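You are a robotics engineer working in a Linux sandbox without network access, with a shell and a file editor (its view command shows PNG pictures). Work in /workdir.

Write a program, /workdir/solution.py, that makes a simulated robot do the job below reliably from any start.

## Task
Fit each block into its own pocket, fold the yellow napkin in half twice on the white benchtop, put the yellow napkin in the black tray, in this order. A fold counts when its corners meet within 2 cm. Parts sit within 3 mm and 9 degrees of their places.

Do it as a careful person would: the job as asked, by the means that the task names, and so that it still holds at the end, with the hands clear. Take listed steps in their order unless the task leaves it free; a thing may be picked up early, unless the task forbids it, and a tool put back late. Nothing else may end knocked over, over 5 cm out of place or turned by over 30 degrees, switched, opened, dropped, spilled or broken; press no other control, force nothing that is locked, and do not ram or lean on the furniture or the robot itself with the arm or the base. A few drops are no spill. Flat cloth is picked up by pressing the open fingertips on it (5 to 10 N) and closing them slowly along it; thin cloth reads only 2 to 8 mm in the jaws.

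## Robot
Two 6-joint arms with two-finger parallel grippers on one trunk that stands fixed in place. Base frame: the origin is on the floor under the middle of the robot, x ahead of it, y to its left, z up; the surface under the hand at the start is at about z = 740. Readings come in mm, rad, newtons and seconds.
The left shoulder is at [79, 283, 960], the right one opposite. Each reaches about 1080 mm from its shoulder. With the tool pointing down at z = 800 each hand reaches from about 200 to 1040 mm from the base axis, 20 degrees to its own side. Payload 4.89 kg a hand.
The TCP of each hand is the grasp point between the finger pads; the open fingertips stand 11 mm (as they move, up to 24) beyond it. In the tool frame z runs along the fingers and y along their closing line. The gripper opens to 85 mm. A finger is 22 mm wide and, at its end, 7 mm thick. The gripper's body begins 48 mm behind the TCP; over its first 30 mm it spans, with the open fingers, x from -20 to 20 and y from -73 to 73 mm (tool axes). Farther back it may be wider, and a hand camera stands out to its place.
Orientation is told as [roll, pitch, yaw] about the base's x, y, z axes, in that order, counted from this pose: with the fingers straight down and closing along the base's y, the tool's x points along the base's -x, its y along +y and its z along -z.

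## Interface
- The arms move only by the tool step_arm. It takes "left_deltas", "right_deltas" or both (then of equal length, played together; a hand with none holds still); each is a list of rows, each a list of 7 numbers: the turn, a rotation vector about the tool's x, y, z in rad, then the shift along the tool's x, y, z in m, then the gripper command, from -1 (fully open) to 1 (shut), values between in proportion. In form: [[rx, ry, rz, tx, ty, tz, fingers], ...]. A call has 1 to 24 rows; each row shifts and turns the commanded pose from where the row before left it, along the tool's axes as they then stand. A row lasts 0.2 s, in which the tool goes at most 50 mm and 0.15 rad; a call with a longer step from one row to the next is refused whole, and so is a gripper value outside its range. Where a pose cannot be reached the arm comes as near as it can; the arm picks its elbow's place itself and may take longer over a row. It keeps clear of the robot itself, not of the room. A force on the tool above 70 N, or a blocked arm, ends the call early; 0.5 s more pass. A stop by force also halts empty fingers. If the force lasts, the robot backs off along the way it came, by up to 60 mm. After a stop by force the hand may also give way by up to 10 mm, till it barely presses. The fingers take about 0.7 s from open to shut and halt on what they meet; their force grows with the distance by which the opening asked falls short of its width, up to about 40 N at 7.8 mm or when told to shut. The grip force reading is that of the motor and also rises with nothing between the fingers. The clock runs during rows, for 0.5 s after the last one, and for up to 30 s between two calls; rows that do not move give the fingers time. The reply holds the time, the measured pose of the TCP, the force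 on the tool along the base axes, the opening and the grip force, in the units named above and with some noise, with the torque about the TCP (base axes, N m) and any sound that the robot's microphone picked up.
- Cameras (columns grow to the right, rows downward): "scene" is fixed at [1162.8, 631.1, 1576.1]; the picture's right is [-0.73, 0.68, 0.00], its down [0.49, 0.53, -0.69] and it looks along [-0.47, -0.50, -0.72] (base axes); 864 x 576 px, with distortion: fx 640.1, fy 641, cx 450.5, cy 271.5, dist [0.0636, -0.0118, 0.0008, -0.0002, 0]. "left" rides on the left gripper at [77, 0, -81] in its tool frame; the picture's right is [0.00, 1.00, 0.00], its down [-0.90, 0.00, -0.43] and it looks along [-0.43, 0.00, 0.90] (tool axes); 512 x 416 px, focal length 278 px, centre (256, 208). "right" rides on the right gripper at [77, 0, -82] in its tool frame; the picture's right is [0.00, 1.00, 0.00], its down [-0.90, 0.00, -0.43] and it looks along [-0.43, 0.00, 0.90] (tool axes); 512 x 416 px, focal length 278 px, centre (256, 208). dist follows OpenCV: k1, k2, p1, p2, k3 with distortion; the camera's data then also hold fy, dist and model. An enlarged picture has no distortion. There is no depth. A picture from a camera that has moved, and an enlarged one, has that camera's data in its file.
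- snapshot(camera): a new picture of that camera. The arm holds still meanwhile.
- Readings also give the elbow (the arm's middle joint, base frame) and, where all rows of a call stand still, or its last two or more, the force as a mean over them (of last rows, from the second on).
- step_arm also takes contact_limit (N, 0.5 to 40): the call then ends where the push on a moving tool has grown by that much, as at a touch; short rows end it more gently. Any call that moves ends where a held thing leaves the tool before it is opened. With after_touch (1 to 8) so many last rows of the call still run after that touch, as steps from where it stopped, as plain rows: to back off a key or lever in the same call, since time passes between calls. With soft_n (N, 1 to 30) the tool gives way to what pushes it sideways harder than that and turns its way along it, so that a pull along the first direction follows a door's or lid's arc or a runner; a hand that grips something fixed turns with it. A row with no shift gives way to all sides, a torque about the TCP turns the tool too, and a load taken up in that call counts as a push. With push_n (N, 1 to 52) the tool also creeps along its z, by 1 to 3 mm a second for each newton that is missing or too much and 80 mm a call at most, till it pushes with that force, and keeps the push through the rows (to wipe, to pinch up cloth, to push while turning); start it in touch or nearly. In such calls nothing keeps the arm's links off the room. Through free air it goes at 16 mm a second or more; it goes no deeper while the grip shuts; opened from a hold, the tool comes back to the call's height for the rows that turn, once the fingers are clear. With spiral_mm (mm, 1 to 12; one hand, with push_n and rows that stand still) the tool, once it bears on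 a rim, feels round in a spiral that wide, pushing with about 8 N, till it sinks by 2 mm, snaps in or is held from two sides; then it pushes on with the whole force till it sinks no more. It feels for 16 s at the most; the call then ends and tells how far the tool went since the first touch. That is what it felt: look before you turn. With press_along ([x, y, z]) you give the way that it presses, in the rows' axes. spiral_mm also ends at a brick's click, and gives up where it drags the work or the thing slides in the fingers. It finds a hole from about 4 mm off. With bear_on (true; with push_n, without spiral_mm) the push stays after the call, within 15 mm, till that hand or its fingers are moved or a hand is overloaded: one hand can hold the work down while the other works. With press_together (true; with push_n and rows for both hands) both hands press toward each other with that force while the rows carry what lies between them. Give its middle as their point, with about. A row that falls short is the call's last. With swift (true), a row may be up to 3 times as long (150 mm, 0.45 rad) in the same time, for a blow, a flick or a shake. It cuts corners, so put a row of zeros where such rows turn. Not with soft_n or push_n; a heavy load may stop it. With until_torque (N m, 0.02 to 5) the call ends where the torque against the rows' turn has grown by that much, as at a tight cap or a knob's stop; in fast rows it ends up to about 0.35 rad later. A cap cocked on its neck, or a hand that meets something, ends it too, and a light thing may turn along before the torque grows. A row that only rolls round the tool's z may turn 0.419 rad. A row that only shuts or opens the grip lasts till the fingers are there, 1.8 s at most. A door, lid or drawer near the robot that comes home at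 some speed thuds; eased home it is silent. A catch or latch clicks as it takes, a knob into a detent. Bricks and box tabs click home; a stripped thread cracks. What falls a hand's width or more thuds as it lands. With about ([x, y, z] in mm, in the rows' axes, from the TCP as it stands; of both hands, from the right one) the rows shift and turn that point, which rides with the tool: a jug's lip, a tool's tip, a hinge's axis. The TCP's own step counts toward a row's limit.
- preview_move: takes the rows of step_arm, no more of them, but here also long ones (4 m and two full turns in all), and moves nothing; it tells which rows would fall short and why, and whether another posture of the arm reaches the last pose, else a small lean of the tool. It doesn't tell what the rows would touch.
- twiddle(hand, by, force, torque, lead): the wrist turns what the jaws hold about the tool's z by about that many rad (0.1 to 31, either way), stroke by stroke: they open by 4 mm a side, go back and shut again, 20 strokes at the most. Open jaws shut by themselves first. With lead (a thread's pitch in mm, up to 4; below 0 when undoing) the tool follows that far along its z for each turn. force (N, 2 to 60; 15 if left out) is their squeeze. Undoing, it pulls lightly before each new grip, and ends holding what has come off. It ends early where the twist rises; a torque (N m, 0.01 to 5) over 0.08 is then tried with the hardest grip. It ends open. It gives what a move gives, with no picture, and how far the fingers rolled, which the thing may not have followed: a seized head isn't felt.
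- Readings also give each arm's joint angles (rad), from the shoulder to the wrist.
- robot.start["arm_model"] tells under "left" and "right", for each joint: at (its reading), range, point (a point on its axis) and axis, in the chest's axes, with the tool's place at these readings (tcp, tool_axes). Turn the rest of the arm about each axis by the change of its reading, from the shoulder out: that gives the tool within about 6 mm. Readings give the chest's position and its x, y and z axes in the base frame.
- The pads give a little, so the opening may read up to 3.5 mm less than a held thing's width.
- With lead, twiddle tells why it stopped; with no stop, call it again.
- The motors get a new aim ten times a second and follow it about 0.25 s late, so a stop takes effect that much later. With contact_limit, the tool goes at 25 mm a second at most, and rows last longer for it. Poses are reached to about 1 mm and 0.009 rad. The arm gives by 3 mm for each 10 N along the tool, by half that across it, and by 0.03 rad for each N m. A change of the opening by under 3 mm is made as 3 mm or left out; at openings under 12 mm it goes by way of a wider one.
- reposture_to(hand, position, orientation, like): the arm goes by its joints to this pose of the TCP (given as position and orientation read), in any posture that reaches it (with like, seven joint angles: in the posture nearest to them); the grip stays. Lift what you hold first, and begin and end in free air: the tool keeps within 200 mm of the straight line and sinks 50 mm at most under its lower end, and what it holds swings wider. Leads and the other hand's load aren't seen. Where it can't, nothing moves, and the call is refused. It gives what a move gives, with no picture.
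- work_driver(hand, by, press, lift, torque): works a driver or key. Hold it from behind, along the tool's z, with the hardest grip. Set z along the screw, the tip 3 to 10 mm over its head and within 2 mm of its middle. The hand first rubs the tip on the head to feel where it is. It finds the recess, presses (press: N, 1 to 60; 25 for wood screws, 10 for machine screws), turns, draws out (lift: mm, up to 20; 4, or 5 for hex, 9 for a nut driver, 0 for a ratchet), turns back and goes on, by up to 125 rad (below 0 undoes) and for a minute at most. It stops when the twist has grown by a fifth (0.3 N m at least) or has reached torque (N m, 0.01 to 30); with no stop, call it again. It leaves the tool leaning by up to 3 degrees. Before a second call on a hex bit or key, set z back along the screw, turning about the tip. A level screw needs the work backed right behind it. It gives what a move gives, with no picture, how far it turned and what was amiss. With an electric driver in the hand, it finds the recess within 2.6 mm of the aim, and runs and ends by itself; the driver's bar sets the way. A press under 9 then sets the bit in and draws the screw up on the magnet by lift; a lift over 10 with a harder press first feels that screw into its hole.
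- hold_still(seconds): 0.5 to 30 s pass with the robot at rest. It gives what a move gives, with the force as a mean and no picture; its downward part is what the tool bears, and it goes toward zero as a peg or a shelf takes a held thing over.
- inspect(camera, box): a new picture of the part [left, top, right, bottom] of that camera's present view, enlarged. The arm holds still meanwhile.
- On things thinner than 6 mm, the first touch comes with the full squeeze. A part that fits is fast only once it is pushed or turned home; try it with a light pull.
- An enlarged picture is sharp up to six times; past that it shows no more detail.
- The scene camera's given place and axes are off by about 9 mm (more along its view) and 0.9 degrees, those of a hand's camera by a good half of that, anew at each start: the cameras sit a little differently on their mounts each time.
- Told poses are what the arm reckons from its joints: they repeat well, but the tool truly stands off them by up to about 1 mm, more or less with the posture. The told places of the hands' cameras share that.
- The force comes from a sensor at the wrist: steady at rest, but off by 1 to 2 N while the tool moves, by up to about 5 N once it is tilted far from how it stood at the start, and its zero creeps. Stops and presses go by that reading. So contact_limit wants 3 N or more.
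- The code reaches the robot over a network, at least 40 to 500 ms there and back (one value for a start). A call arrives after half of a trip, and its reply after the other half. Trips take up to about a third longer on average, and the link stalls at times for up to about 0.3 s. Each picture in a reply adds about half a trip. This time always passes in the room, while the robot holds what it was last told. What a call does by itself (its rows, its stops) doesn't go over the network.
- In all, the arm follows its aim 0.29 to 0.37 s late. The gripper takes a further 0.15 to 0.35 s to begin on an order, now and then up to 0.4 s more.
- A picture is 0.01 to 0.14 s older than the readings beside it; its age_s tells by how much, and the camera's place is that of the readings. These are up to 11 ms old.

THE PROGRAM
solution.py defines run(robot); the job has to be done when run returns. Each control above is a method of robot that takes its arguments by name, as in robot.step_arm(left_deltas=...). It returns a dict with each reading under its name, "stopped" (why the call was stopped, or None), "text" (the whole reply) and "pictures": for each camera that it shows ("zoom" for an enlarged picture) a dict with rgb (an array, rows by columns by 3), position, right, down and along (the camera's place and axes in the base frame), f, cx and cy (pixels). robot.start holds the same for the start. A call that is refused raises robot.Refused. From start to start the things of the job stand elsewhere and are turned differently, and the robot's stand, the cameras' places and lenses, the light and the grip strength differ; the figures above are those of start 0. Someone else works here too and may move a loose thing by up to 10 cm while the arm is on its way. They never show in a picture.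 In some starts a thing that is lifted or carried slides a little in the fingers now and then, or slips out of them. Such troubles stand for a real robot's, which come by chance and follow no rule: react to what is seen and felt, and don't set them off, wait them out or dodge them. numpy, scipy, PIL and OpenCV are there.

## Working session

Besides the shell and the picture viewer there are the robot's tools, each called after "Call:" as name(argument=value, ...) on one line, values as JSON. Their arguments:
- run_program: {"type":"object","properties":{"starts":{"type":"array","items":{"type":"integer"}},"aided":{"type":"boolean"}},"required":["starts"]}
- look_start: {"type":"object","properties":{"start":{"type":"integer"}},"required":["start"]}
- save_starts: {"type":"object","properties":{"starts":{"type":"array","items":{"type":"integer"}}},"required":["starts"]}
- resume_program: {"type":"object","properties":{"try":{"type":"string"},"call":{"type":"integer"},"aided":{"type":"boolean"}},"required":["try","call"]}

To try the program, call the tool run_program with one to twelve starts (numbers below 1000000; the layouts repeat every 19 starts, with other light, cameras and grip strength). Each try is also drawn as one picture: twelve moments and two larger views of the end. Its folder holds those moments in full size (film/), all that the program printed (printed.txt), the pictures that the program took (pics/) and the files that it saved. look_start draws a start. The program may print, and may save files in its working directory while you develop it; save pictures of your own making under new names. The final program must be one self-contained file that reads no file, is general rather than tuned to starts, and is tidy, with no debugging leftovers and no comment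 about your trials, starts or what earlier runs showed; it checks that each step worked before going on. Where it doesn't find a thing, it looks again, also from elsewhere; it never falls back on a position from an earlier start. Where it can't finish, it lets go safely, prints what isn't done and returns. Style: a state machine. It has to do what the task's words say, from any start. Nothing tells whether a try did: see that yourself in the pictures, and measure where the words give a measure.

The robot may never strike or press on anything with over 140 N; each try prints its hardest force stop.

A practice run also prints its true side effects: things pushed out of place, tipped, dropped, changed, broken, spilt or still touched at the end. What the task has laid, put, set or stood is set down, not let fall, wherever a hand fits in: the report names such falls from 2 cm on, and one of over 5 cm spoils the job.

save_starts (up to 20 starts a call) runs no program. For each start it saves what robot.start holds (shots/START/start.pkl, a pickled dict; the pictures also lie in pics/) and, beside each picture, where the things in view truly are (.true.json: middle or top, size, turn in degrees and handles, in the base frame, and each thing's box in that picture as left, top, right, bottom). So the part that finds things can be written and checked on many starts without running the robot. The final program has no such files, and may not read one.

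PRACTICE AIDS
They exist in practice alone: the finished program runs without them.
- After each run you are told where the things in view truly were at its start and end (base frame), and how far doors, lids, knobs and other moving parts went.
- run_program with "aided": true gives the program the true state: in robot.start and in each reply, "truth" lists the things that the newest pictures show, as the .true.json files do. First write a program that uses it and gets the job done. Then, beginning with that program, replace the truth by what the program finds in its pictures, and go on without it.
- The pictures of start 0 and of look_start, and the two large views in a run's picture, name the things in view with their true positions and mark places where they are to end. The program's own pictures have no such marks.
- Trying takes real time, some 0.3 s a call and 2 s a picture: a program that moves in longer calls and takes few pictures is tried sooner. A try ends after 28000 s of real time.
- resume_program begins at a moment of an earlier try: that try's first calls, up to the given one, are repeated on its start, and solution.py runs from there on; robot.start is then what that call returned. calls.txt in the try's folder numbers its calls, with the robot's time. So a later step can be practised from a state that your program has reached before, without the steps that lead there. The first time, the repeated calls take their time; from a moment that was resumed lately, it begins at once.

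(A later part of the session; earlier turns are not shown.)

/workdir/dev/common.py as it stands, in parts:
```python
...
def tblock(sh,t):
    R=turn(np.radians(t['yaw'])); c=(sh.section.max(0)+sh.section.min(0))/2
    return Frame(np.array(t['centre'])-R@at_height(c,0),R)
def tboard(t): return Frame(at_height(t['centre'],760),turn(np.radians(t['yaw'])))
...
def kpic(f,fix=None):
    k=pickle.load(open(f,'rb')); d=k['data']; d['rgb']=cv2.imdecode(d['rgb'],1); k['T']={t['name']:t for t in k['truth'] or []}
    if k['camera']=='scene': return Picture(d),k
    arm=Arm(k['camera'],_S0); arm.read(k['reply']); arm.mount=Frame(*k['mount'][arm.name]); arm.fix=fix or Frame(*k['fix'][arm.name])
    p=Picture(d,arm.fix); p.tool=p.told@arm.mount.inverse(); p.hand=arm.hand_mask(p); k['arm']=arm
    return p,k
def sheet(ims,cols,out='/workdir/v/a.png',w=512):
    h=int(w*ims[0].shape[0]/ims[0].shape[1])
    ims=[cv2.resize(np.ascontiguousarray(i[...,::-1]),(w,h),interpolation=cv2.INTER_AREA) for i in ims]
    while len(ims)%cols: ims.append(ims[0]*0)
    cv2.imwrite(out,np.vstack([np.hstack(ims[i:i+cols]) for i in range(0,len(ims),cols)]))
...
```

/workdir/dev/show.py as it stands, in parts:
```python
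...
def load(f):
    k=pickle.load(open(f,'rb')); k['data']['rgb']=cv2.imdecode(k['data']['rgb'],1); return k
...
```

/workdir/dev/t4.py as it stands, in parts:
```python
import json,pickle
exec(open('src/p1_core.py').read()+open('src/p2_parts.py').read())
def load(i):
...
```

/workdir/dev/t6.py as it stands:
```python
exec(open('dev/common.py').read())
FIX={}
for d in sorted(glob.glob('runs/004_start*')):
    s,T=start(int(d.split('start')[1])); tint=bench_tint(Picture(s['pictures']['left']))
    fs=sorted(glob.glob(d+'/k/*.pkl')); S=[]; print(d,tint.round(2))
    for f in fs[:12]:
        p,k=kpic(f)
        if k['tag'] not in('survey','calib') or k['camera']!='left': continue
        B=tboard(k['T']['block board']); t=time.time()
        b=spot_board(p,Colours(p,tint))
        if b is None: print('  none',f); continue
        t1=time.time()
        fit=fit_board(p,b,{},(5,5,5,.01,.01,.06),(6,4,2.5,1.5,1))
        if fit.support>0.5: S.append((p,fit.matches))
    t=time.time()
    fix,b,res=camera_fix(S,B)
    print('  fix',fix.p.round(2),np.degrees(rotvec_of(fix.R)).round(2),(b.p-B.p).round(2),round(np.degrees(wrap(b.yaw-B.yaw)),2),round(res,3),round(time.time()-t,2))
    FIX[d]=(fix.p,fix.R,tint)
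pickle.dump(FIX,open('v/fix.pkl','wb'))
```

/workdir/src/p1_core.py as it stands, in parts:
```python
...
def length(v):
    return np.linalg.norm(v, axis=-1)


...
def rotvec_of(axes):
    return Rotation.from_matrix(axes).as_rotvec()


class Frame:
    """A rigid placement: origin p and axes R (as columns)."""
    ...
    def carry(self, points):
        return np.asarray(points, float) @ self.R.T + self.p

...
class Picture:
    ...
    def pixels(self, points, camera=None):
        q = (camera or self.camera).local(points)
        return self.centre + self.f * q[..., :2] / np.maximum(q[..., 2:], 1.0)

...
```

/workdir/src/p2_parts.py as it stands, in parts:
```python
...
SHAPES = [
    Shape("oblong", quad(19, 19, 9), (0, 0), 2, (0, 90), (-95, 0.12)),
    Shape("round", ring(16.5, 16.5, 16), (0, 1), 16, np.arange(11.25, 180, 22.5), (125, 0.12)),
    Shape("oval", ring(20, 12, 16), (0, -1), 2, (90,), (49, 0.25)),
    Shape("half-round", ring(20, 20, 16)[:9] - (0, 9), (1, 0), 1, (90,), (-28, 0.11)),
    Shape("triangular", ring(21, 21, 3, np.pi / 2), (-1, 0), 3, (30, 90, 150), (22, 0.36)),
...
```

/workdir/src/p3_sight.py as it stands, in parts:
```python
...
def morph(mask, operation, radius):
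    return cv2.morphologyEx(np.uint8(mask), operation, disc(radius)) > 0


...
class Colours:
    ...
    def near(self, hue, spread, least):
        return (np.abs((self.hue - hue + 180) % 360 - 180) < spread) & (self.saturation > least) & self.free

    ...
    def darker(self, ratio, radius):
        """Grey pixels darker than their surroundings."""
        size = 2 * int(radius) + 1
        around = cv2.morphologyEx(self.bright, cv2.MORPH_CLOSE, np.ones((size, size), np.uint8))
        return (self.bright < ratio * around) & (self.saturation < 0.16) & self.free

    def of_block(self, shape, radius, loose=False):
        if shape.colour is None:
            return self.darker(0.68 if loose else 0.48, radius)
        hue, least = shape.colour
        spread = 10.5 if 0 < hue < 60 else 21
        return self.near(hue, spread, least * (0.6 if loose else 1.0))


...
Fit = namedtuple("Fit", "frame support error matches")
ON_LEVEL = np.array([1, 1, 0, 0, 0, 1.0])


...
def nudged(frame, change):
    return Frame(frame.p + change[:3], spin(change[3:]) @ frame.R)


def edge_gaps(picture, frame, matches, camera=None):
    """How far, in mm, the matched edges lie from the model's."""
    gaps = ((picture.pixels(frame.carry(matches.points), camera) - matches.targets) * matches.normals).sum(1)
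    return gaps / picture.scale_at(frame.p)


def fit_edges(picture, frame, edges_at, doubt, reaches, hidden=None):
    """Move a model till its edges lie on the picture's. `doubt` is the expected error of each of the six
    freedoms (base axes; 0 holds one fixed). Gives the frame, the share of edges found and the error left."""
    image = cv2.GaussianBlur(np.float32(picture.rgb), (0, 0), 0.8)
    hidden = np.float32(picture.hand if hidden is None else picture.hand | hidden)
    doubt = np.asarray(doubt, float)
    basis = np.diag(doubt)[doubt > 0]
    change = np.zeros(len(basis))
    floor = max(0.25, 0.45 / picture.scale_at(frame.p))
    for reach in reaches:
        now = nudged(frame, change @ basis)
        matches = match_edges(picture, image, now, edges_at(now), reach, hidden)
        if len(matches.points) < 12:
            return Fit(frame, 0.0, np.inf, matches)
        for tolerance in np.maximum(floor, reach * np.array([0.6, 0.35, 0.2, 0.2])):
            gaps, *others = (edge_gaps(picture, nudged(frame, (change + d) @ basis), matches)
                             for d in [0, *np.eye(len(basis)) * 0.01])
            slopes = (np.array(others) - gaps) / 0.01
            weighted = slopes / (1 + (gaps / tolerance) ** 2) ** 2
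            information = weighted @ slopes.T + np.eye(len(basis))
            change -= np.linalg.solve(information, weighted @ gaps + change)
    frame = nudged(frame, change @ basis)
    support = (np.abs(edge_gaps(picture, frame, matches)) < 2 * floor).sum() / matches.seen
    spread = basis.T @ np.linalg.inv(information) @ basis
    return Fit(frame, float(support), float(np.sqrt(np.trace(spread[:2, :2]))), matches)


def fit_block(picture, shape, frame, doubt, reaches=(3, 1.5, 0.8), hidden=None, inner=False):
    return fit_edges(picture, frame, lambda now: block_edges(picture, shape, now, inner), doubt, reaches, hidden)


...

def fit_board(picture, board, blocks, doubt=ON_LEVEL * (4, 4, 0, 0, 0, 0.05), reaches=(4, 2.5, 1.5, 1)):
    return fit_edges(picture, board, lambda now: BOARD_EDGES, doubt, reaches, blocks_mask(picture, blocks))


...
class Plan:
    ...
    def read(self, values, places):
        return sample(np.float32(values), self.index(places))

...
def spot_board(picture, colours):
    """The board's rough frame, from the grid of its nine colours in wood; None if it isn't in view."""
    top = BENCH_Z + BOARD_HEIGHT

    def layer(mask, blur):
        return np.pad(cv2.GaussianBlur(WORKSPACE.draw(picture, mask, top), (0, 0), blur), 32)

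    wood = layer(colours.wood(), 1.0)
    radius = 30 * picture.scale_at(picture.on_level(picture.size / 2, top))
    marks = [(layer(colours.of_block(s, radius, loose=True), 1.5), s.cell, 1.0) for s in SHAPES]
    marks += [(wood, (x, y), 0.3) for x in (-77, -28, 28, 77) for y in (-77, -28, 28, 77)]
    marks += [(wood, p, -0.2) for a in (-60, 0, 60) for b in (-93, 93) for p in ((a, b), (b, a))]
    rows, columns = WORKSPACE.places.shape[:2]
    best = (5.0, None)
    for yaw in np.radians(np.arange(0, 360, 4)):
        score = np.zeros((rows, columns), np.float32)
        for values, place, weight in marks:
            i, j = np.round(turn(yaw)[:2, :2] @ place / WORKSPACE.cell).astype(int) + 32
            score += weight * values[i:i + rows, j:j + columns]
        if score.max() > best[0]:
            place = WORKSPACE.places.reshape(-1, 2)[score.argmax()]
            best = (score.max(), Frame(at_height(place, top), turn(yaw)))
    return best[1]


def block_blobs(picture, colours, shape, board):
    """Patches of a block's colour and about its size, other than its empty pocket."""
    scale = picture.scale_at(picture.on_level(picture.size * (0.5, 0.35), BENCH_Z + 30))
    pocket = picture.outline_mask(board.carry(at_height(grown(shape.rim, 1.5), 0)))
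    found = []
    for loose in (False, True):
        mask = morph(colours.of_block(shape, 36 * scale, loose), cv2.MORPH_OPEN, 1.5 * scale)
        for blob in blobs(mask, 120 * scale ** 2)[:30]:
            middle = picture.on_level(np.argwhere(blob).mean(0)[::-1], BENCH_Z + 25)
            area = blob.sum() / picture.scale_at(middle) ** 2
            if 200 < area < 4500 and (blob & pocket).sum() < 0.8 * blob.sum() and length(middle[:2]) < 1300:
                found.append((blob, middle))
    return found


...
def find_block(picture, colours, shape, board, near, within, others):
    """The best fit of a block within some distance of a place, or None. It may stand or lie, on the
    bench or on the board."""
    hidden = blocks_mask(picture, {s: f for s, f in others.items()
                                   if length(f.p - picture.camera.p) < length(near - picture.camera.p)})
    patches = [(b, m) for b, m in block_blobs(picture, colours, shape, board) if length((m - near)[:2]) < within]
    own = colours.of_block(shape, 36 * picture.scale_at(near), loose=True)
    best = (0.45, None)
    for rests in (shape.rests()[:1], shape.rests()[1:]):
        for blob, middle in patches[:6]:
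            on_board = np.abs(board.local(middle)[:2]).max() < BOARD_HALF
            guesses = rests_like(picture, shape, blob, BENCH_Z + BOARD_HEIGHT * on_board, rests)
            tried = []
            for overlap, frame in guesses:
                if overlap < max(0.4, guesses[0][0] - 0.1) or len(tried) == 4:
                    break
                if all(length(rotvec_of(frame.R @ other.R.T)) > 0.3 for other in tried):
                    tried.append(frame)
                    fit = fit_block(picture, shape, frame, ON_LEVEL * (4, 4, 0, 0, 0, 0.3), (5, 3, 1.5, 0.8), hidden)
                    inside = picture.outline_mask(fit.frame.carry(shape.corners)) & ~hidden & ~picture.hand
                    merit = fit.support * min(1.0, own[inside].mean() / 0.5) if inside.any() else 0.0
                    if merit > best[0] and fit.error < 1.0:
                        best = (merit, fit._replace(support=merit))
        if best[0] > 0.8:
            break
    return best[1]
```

View /workdir/v/a.png

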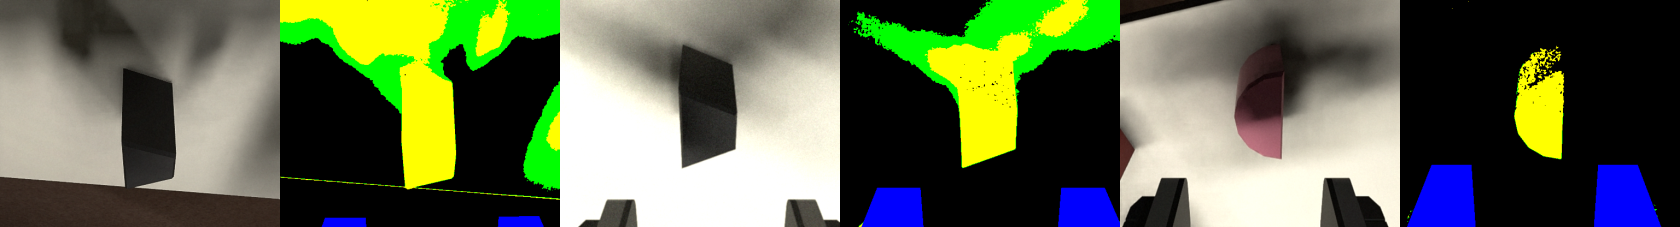

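```bash
cd /workdir; python3 - <<'EOF'
s=open('src/p3_sight.py').read()
s=s.replace('''    def of_block(self, shape, radius, loose=False):
        if shape.colour is None:
            return self.darker(0.68 if loose else 0.48, radius)
        hue, least = shape.colour
        spread = 10.5 if 0 < hue < 60 else 21
        return self.near(hue, spread, least * (0.6 if loose else 1.0))
''','''    def of_block(self, shape, radius, leniency=2):
        """Pixels of a block's colour, judged strictly (0) to leniently (2)."""
        if shape.colour is None:
            return self.darker((0.3, 0.48, 0.68)[leniency], radius)
        hue, least = shape.colour
        spread = 10.5 if 0 < hue < 60 else 21
        return self.near(hue, spread, least * (1.3, 1.0, 0.6)[leniency])
''')
s=s.replace(", loose=True)",")").replace('''    for loose in (False, True):
        mask = morph(colours.of_block(shape, 36 * scale, loose),''','''    for leniency in (1, 0, 2):
        mask = morph(colours.of_block(shape, 36 * scale, leniency),''')
s=s.replace('''            if 200 < area < 4500 and (blob & pocket).sum() < 0.8 * blob.sum() and length(middle[:2]) < 1300:
''','''            fresh = all((blob & other).sum() < 0.85 * (blob | other).sum() for other, _ in found)
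            if fresh and 200 < area < 4500 and (blob & pocket).sum() < 0.8 * blob.sum() and length(middle[:2]) < 1300:
''')
s=s.replace('''`doubt` is the expected error of each of the six
    freedoms (base axes; 0 holds one fixed). Gives''','''Each row of `doubt` is a way in which its frame
    may be off, by the amount expected. Gives''')
s=s.replace('''    doubt = np.asarray(doubt, float)
    basis = np.diag(doubt)[doubt > 0]
''','''    basis = doubt[length(doubt) > 0]
''')
s=s.replace('''ON_LEVEL = np.array([1, 1, 0, 0, 0, 1.0])
''','''

def freedoms(shifts, turns, axes=np.eye(3)):
    """Expected shifts along, and turns about, some axes; 0 holds one fixed."""
    return np.diag([*shifts, *turns]) @ np.kron(np.eye(2), axes.T)


def on_level(shift, yaw):
    return freedoms((shift, shift, 0), (0, 0, yaw))
''')
s=s.replace("ON_LEVEL * (4, 4, 0, 0, 0, 0.05)","on_level(4, 0.05)").replace("ON_LEVEL * (4, 4, 0, 0, 0, 0.3)","on_level(4, 0.3)")
s=s.replace("patches[:6]","patches[:8]")
open('src/p3_sight.py','w').write(s)
s=open('src/p2_parts.py').read()
s=s.replace("(-28, 0.11)","(-25, 0.11)")
open('src/p2_parts.py','w').write(s)
EOF
sed -i 's/(5,5,5,.01,.01,.06)/freedoms((5,5,5),(.01,.01,.06))/' dev/t6.py
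cat > dev/t9.py <<'EOF'
exec(open('dev/common.py').read())
FIX=pickle.load(open('v/fix.pkl','rb')); ims=[]; rng=np.random.default_rng(0)
def overlay(p,fit):
    im=np.uint8(np.clip(p.rgb*2.0,0,255)); m=fit.matches
    if len(m.points):
      g=edge_gaps(p,fit.frame,m)
      for q,e in zip(p.pixels(fit.frame.carry(m.points)),g): cv2.circle(im,tuple(np.int32(q)),1,(0,255,0) if abs(e)<.5 else (255,0,0),-1)
    return im
for d in sorted(glob.glob('runs/004_start*')):
    fp,fR,tint=FIX[d]; fix=Frame(fp,fR); print(d[-7:]); seen=set(); ref={}
    for f in sorted(glob.glob(d+'/k/*.pkl')):
        p,k=kpic(f,fix)
        if k['camera']!='left' or ' ' not in k['tag']: continue
        kind,name=k['tag'].split(); sh=[s for s in SHAPES if s.name==name][0]
        if name+' block' not in k['T']: continue
        t=k['T'][name+' block']; P=tblock(sh,t)
        if kind=='look':
            r=fit_block(p,sh,nudged(P,np.array([1.5,-1.5,0,0,0,.05])),on_level(3,.1),(4,2,1)); print('  ',name[:4],'look',(r.frame.p-P.p).round(1)[:2],'%.2f'%r.support,end=' ')
        elif kind in('held','hover') and k['tag'] not in seen and k['arm'].opening>5:
            seen.add(k['tag'])
            Q=nudged(P,np.r_[p.tool.R@[1.5,0,1.5],p.tool.R@[0,.04,0]])
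            r=fit_block(p,sh,Q,freedoms((3,.5,3),(.01,.08,.02),p.tool.R),(4,2,1,.8),inner=True)
            print(kind,(p.tool.R.T@(r.frame.p-P.p)).round(1),np.degrees(p.tool.R.T@rotvec_of(r.frame.R@P.R.T)).round(0),'t',t['tilt'],'%.2f'%r.support,end=' ')
            if d.endswith(sys.argv[1]): ims.append(overlay(p,r))
        elif kind=='hover' and 'block board' in k['T']:
            B=tboard(k['T']['block board']); bl={s:tblock(s,k['T'][s.name+' block']) for s in SHAPES if s.name+' block' in k['T']}
            r=fit_board(p,nudged(B,np.array([2,-1,0,0,0,.01])),bl); print('B',(r.frame.p-B.p).round(1)[:2],'%.2f e%.2f'%(r.support,r.error),end=' ')
        elif kind=='after':
            r=fit_block(p,sh,P,freedoms((2,2,4),(.03,.03,.05)),inner=True); print('after',(r.frame.p-P.p).round(1),'%.0f %.2f'%(np.degrees(r.frame.lean),r.support))
sheet(ims,6,w=300)
EOF
python3 dev/t9.py start4 | cut -c1-200
```

```text
_start0
   oblo look [-0.  -0.7] 0.90 held [-0.2 -0.5  0. ] [ 0. -2. -1.] t 0 1.00 hover [ 2.9 -0.3  1.1] [-0.  3. -0.] t 0 0.61 B [-0.4 -0.5] 0.94 e0.13 after [-0.2 -0.8 -0.4] 0 0.65
   roun look [ 0.2 -0.7] 0.89 held [ 0.6 -0.4 -0.2] [ 0. -2.  0.] t 0 0.99 hover [1.8 0.1 1.2] [-0.  3.  0.] t 0 0.71 B [ 0.5 -0.8] 0.98 e0.18 after [-0.5 -0.9  0.7] 1 0.58
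   oval look [-0.1 -1.1] 1.00 start11
   oblo look [0.3 0.7] 0.98 held [0.  0.  0.4] [-0. -2.  0.] t 0 1.00 hover [2.8 0.4 1.4] [-0.  2.  1.] t 2 0.48 B [0.5 0.6] 0.98 e0.11 after [ 0.2  0.7 -0.3] 0 0.79
   roun look [ 1.5 -1.5] 0.00 held [-0.2  0.2  0. ] [-0. -2.  0.] t 0 1.00 hover [-0.3  0.4  0.6] [-0. -2.  0.] t 0 0.75 B [0.5 0.3] 1.00 e0.15 after [-0.1  0.7  0.4] 1 0.67
   oval look [-0.   0.3] 0.97 held [-0.3  0.3 -0.2] [-0.  1.  0.] t 0 0.93 hover [-0.5  0.4 -0.5] [-0.  1.  0.] t 0 0.93 B [0.5 0.4] 0.99 e0.16 after [0.1 0.6 0.1] 0 0.76
   tria look [0.7 0. ] 1.00 held [-0.5  0.1  0.4] [0. 1. 0.] t 0 0.99 hover [0.6 0.2 0.4] [0. 2. 0.] t 1 0.99 B [0.4 0.7] 0.96 e0.19 after [ 0.2 -0.4 -1.5] 0 0.64
   squa look [0.2 0.4] 1.00 held [-0.6  0.2 -0.1] [-0.  2.  0.] t 0 1.00 hover [-0.9  0.2  0.5] [-0.  1.  0.] t 0 1.00 B [-0.1  0.4] 1.00 e0.21 after [0.1 0.3 0.2] 0 0.77
   hexa look [-0.5  0.6] 0.84 held [-0.3  0.4 -0. ] [-0.  2.  0.] t 0 1.00 hover [ 0.2  0.4 -1.1] [-0.  2.  0.] t 0 0.87 B [-0.7  0.8] 1.00 e0.60 after [-0.1  0.7 -0.1] 0 0.66
   pent look [0.5 0.5] 1.00 held [-1.5  0.5  0.8] [-0.  2.  0.] t 0 0.99 hover [-1.1  0.3  1.2] [-0.  1.  0.] t 1 0.97 B [0.1 0.2] 1.00 e0.33 after [0.  0.3 0.1] 0 0.68
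   trap look [0.2 0.2] 0.99 held [-0.3 -0.4 -0.5] [ 0.  2. -0.] t 0 1.00 hover [ 0.3  0.3 -0.8] [-0.  1.  0.] t 0 0.80 B [0. 1.] 0.97 e0.68 after [ 0.4  0.6 -0.2] 0 0.69
start15
   oblo look [-0.6 -0.4] 1.00 held [-1.1 -0.3  0.6] [-0. -2. -1.] t 0 1.00 hover [-0.3 -0.4  0.7] [-0. -2. -1.] t 0 0.78 B [-0.1 -1.4] 1.00 e0.12 after [ 1.  -0.2  0.1] 0 0.70
   roun look [ 0.3 -0.8] 0.86 held [ 0.3 -0.4 -0.8] [ 0. -2.  0.] t 0 0.97 hover [ 2.4 -0.   1.5] [-0.  3.  0.] t 0 0.29 B [ 0.4 -1.1] 0.92 e0.14 after [ 0.5 -0.6 -0.7] 1 0.60
   oval look [ 0.4 -0.8] 0.73 held [-0.1 -0.2  0.5] [0. 0. 0.] t 0 1.00 hover [0.7 0.1 0.2] [ 0. -0.  0.] t 0 1.00 B [-0.2 -0.1] 1.00 e0.33 after [-0.6 -0.8  0.2] 1 0.97
   half look [-0.  -0.4] 0.86 held [ 0.5 -0.   2.4] [ 0.  3. -0.] t 0 1.00 hover [-0.2  0.   0.3] [-0.  4.  0.] t 1 0.40 B [-0.6 -1.3] 1.00 e0.30 after [-0.5 -1.  -1.6] 0 1.00
   tria look [ 0.5 -1.2] 0.98 held [-1.1 -0.2  0. ] [ 0.  1. -0.] t 0 1.00 hover [ 1.5 -0.3 -1.7] [-0.  1. -0.] t 0 0.74 B [ 0.  -0.8] 0.95 e0.18 after [-0.5 -0.6  0.2] 0 0.71
   squa look [ 0.2 -0.8] 1.00 held [-1.8 -0.   0.7] [ 0.  2. -0.] t 0 0.63 hover [ 3.3 -0.  -3.1] [-0.  5. -0.] t 0 0.80 B [ 0.9 -1. ] 0.95 e0.27 after [ 0.3 -0.5  0.4] 0 0.81
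   hexa look [-0.1 -0.4] 1.00 B [ 0.5 -1. ] 0.96 e0.67 B [ 0.3 -1. ] 0.98 e0.25 after [0. 0. 0.] 0 0.00
   pent look [ 0.3 -0.4] 1.00 held [-1.6 -0.1  0.2] [-0.  2.  0.] t 0 1.00 hover [ 0.2 -0.4  0.3] [ 0. -3. -0.] t 0 0.99 B [ 0.4 -0.7] 0.97 e0.38 after [-0.4 -0.4  0.3] 0 0.69
   trap look [ 0.8 -0.1] 0.90 held [ 0.1 -0.4  0.3] [-0.  4. -0.] t 0 1.00 hover [-0.5  0.1  2.4] [-0.  4.  0.] t 1 0.96 B [-0.3 -0.1] 1.00 e1.03 after [-0.1  0.1 -0. ] 0 0.44
_start4
   oblo look [ 0.1 -0.5] 0.94 held [-0.2 -0.2  0.7] [-0. -2. -0.] t 0 1.00 hover [1.4 0.1 2.3] [0. 3. 0.] t 0 0.95 B [-0.2 -0.1] 0.95 e0.15 after [-0.3  0.  -0.3] 1 0.73
   roun look [-0.2 -0.1] 0.94 B [ 0.1 -0.4] 0.95 e0.83 B [-0.2 -0.4] 0.94 e0.16 after [0. 0. 0.] 0 0.00
   oval look [ 0.4 -0.2] 0.96 held [-0.2  0.2  0. ] [-0. -1.  0.] t 0 1.00 hover [ 0.2 -0.1  0.1] [ 0. -2. -0.] t 0 1.00 B [-0.4 -0.3] 1.00 e0.16 after [-0.6  0.   1.1] 0 0.78
   half look [ 0.2 -0.1] 0.97 held [-0.4 -0.1  0.2] [ 0.  2. -0.] t 1 1.00 hover [ 0.7  0.1 -0.9] [0. 3. 0.] t 1 0.84 B [-0.3  0.4] 0.99 e0.30 after [-0.1 -0.2 -0.7] 0 0.63
   tria look [-0.4  0.4] 1.00 held [-1.2 -0.2  0.8] [-0.  1. -0.] t 0 1.00 hover [ 1.5  0.2 -0.3] [-0.  4.  0.] t 0 0.85 B [-0.1  0.1] 0.99 e0.22 after [-0.4  0.3  0.4] 0 0.75
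   squa look [0.3 0.3] 0.98 held [-1.4  0.   1.6] [ 0.  2. -0.] t 0 1.00 hover [ 1.7  0.1 -1.9] [-0.  4.  0.] t 0 0.88 B [-0.1 -0.3] 1.00 e0.24 after [-0.5 -0.2 -0.1] 0 0.73
   hexa look [-0.2  0.1] 1.00 held [ 0.4  0.3 -0.2] [-0. -2.  0.] t 0 1.00 hover [ 1.7  0.  -1.2] [ 0. -1. -0.] t 0 0.66 B [ 0.  -0.3] 1.00 e0.30 after [-0.5 -0.2  0.3] 1 0.80
   pent look [-0.1  0. ] 0.98 held [ 0.3  0.1 -0.5] [-0. -2.  0.] t 0 0.97 hover [ 2.8  0.1 -0.5] [-0.  4.  0.] t 0 0.76 B [ 0.6 -0.1] 0.83 e0.29 after [-0.4  0.3 -0.1] 1 0.74
   trap look [-0.2 -0.3] 1.00 held [-0.  -0.2  0.2] [ 0. -2. -0.] t 0 1.00 hover [3.1 0.1 0.4] [-0.  8.  0.] t 0 0.83 B [ 0.2 -0.5] 0.98 e0.48 after [-0.2 -0.3 -0.8] 0 0.72
_start5
   oblo look [0.6 0.9] 0.97 held [0.1 0.4 0.2] [-0. -2.  1.] t 0 1.00 hover [ 1.6 -0.1  1.6] [ 0.  3. -0.] t 0 0.72 B [-0.1  0.5] 0.99 e0.14 after [-0.5  0.1 -0.6] 0 0.67
   roun look [-0.1  0.5] 0.87 B [0.1 0.6] 1.00 e0.64 B [-0.   0.7] 0.99 e0.13 after [0. 0. 0.] 0 0.00
   oval look [-0.4  0.2] 1.00 held [ 0.2  0.4 -0.2] [-0. -1.  0.] t 0 0.93 hover [ 2.7 -0.2  1.4] [ 0.  5. -0.] t 0 0.72 B [0.1 0.3] 1.00 e0.16 after [ 0.3 -0.1  0.6] 0 0.71
   half look [0.6 0.2] 0.94 held [-0.7 -0.   0.4] [ 0.  1. -0.] t 0 0.92 hover [2.4 0.2 1.5] [0. 3. 0.] t 0 0.71 B [-0.   0.4] 1.00 e0.20 after [-0.4  0.7  0.3] 0 0.77
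   tria look [0.4 0.5] 1.00 held [ 0.4  0.1 -1.1] [-0. -2.  0.] t 0 1.00 hover [ 1.4 -0.1 -1.1] [-0. -1.  0.] t 1 1.00 B [0.2 0.2] 0.98 e0.18 after [ 0.2  0.1 -1. ] 1 0.68
   squa look [-0.1  0.5] 1.00 held [ 0.1 -0.2  0.3] [ 0. -0. -0.] t 0 0.96 hover [ 3.  -0.1  1.6] [-0.  6.  0.] t 1 0.59 B [0.1 0.7] 1.00 e0.21 after [-0.5  0.4 -0.2] 0 0.71
   hexa look [0.2 0.6] 0.98 held [-0.1  0.2  0.8] [-0.  0.  0.] t 0 0.89 hover [ 3.1  0.  -2.3] [-0.  2.  0.] t 0 0.59 B [-0.1 -0.1] 0.98 e0.23 after [-0.2  0.3 -0.1] 1 0.72
   pent look [-0.1  0.3] 1.00 held [-1.4  0.6  0.5] [-0.  1. -0.] t 0 0.88 hover [ 0.4  0.3 -0.3] [-0. -1. -0.] t 0 0.95 B [0.5 0.1] 0.98 e0.23 after [ 0.3  0.5 -0.2] 1 0.69
   trap look [0.8 0.5] 1.00 held [-1.   0.6  0.6] [-0. -1.  0.] t 0 0.93 hover [ 2.8 -0.   1.6] [ 0.  7. -0.] t 0 0.64 B [0.5 0.3] 1.00 e0.24 after [-0.2  0.2 -0.1] 0 0.63
```

View /workdir/v/a.png

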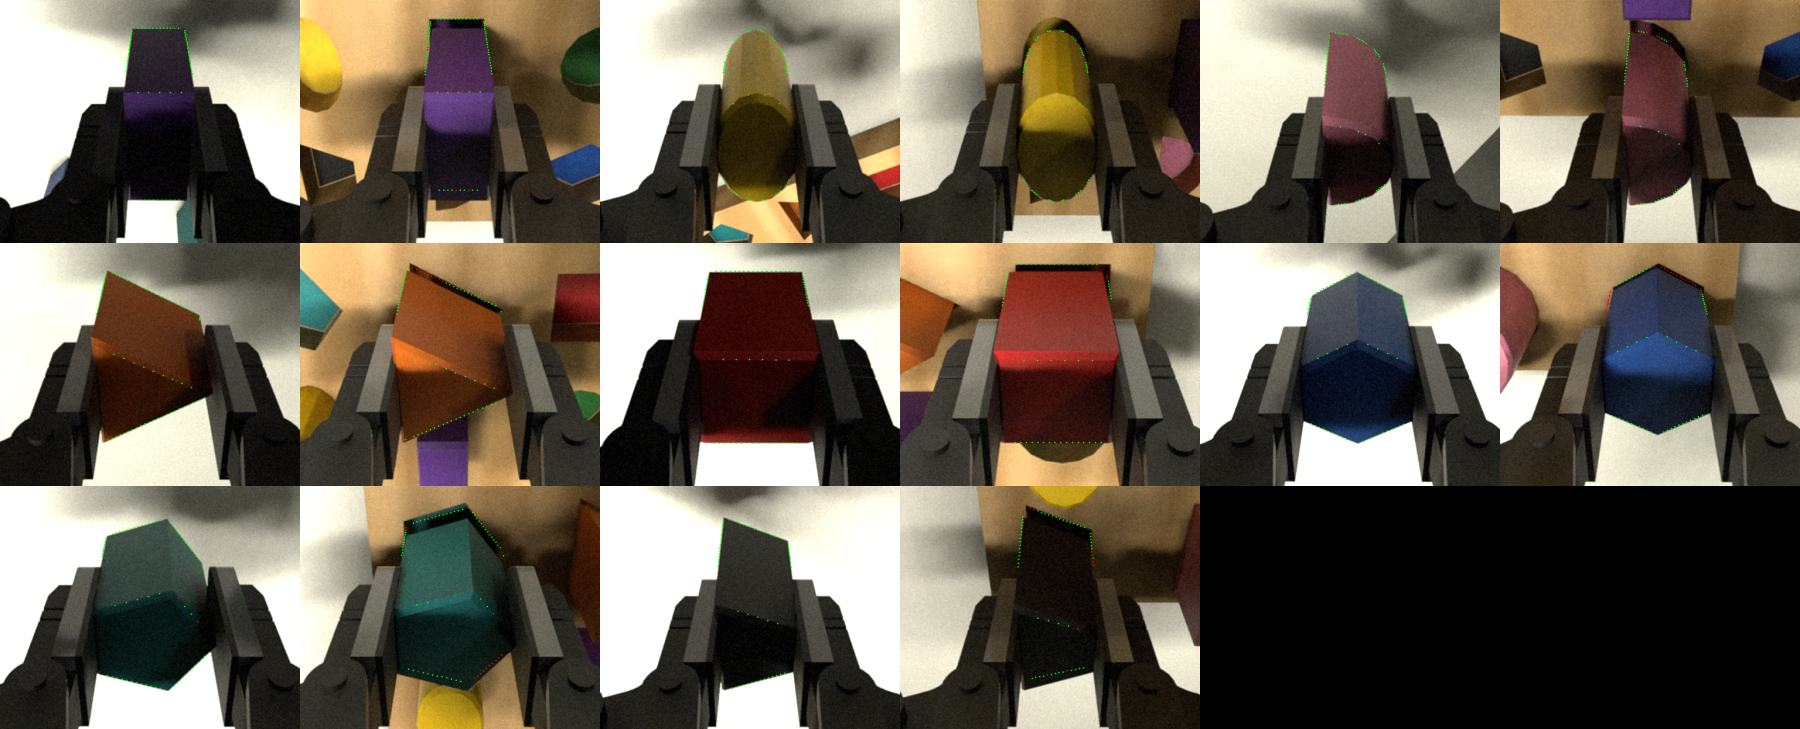

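```bash
cd /workdir; ls; ls src dev runs; wc -l src/*.py dev/*.py
```

```text
dev
pics
runs
shots
solution.py
src
start0
v
dev:
common.py
e1.py
e2.py
e3.py
hooks.py
mini.py
moves.py
show.py
t1.py
t2.py
t3.py
t4.py
t5.py
t6.py
t7.py
t8.py
t9.py

runs:
002_start0
003_start13
003_start3
003_start5
003_start8
004_start0
004_start11
004_start15
004_start4
004_start5

src:
p1_core.py
p2_parts.py
p3_sight.py
p4_grips.py
  412 src/p1_core.py
   77 src/p2_parts.py
  345 src/p3_sight.py
   80 src/p4_grips.py
   24 dev/common.py
   37 dev/e1.py
   28 dev/e2.py
   45 dev/e3.py
   30 dev/hooks.py
   41 dev/mini.py
   11 dev/moves.py
   17 dev/show.py
   33 dev/t1.py
   14 dev/t2.py
   21 dev/t3.py
   32 dev/t4.py
   23 dev/t5.py
   19 dev/t6.py
   21 dev/t7.py
   11 dev/t8.py
   30 dev/t9.py
 1351 total
```

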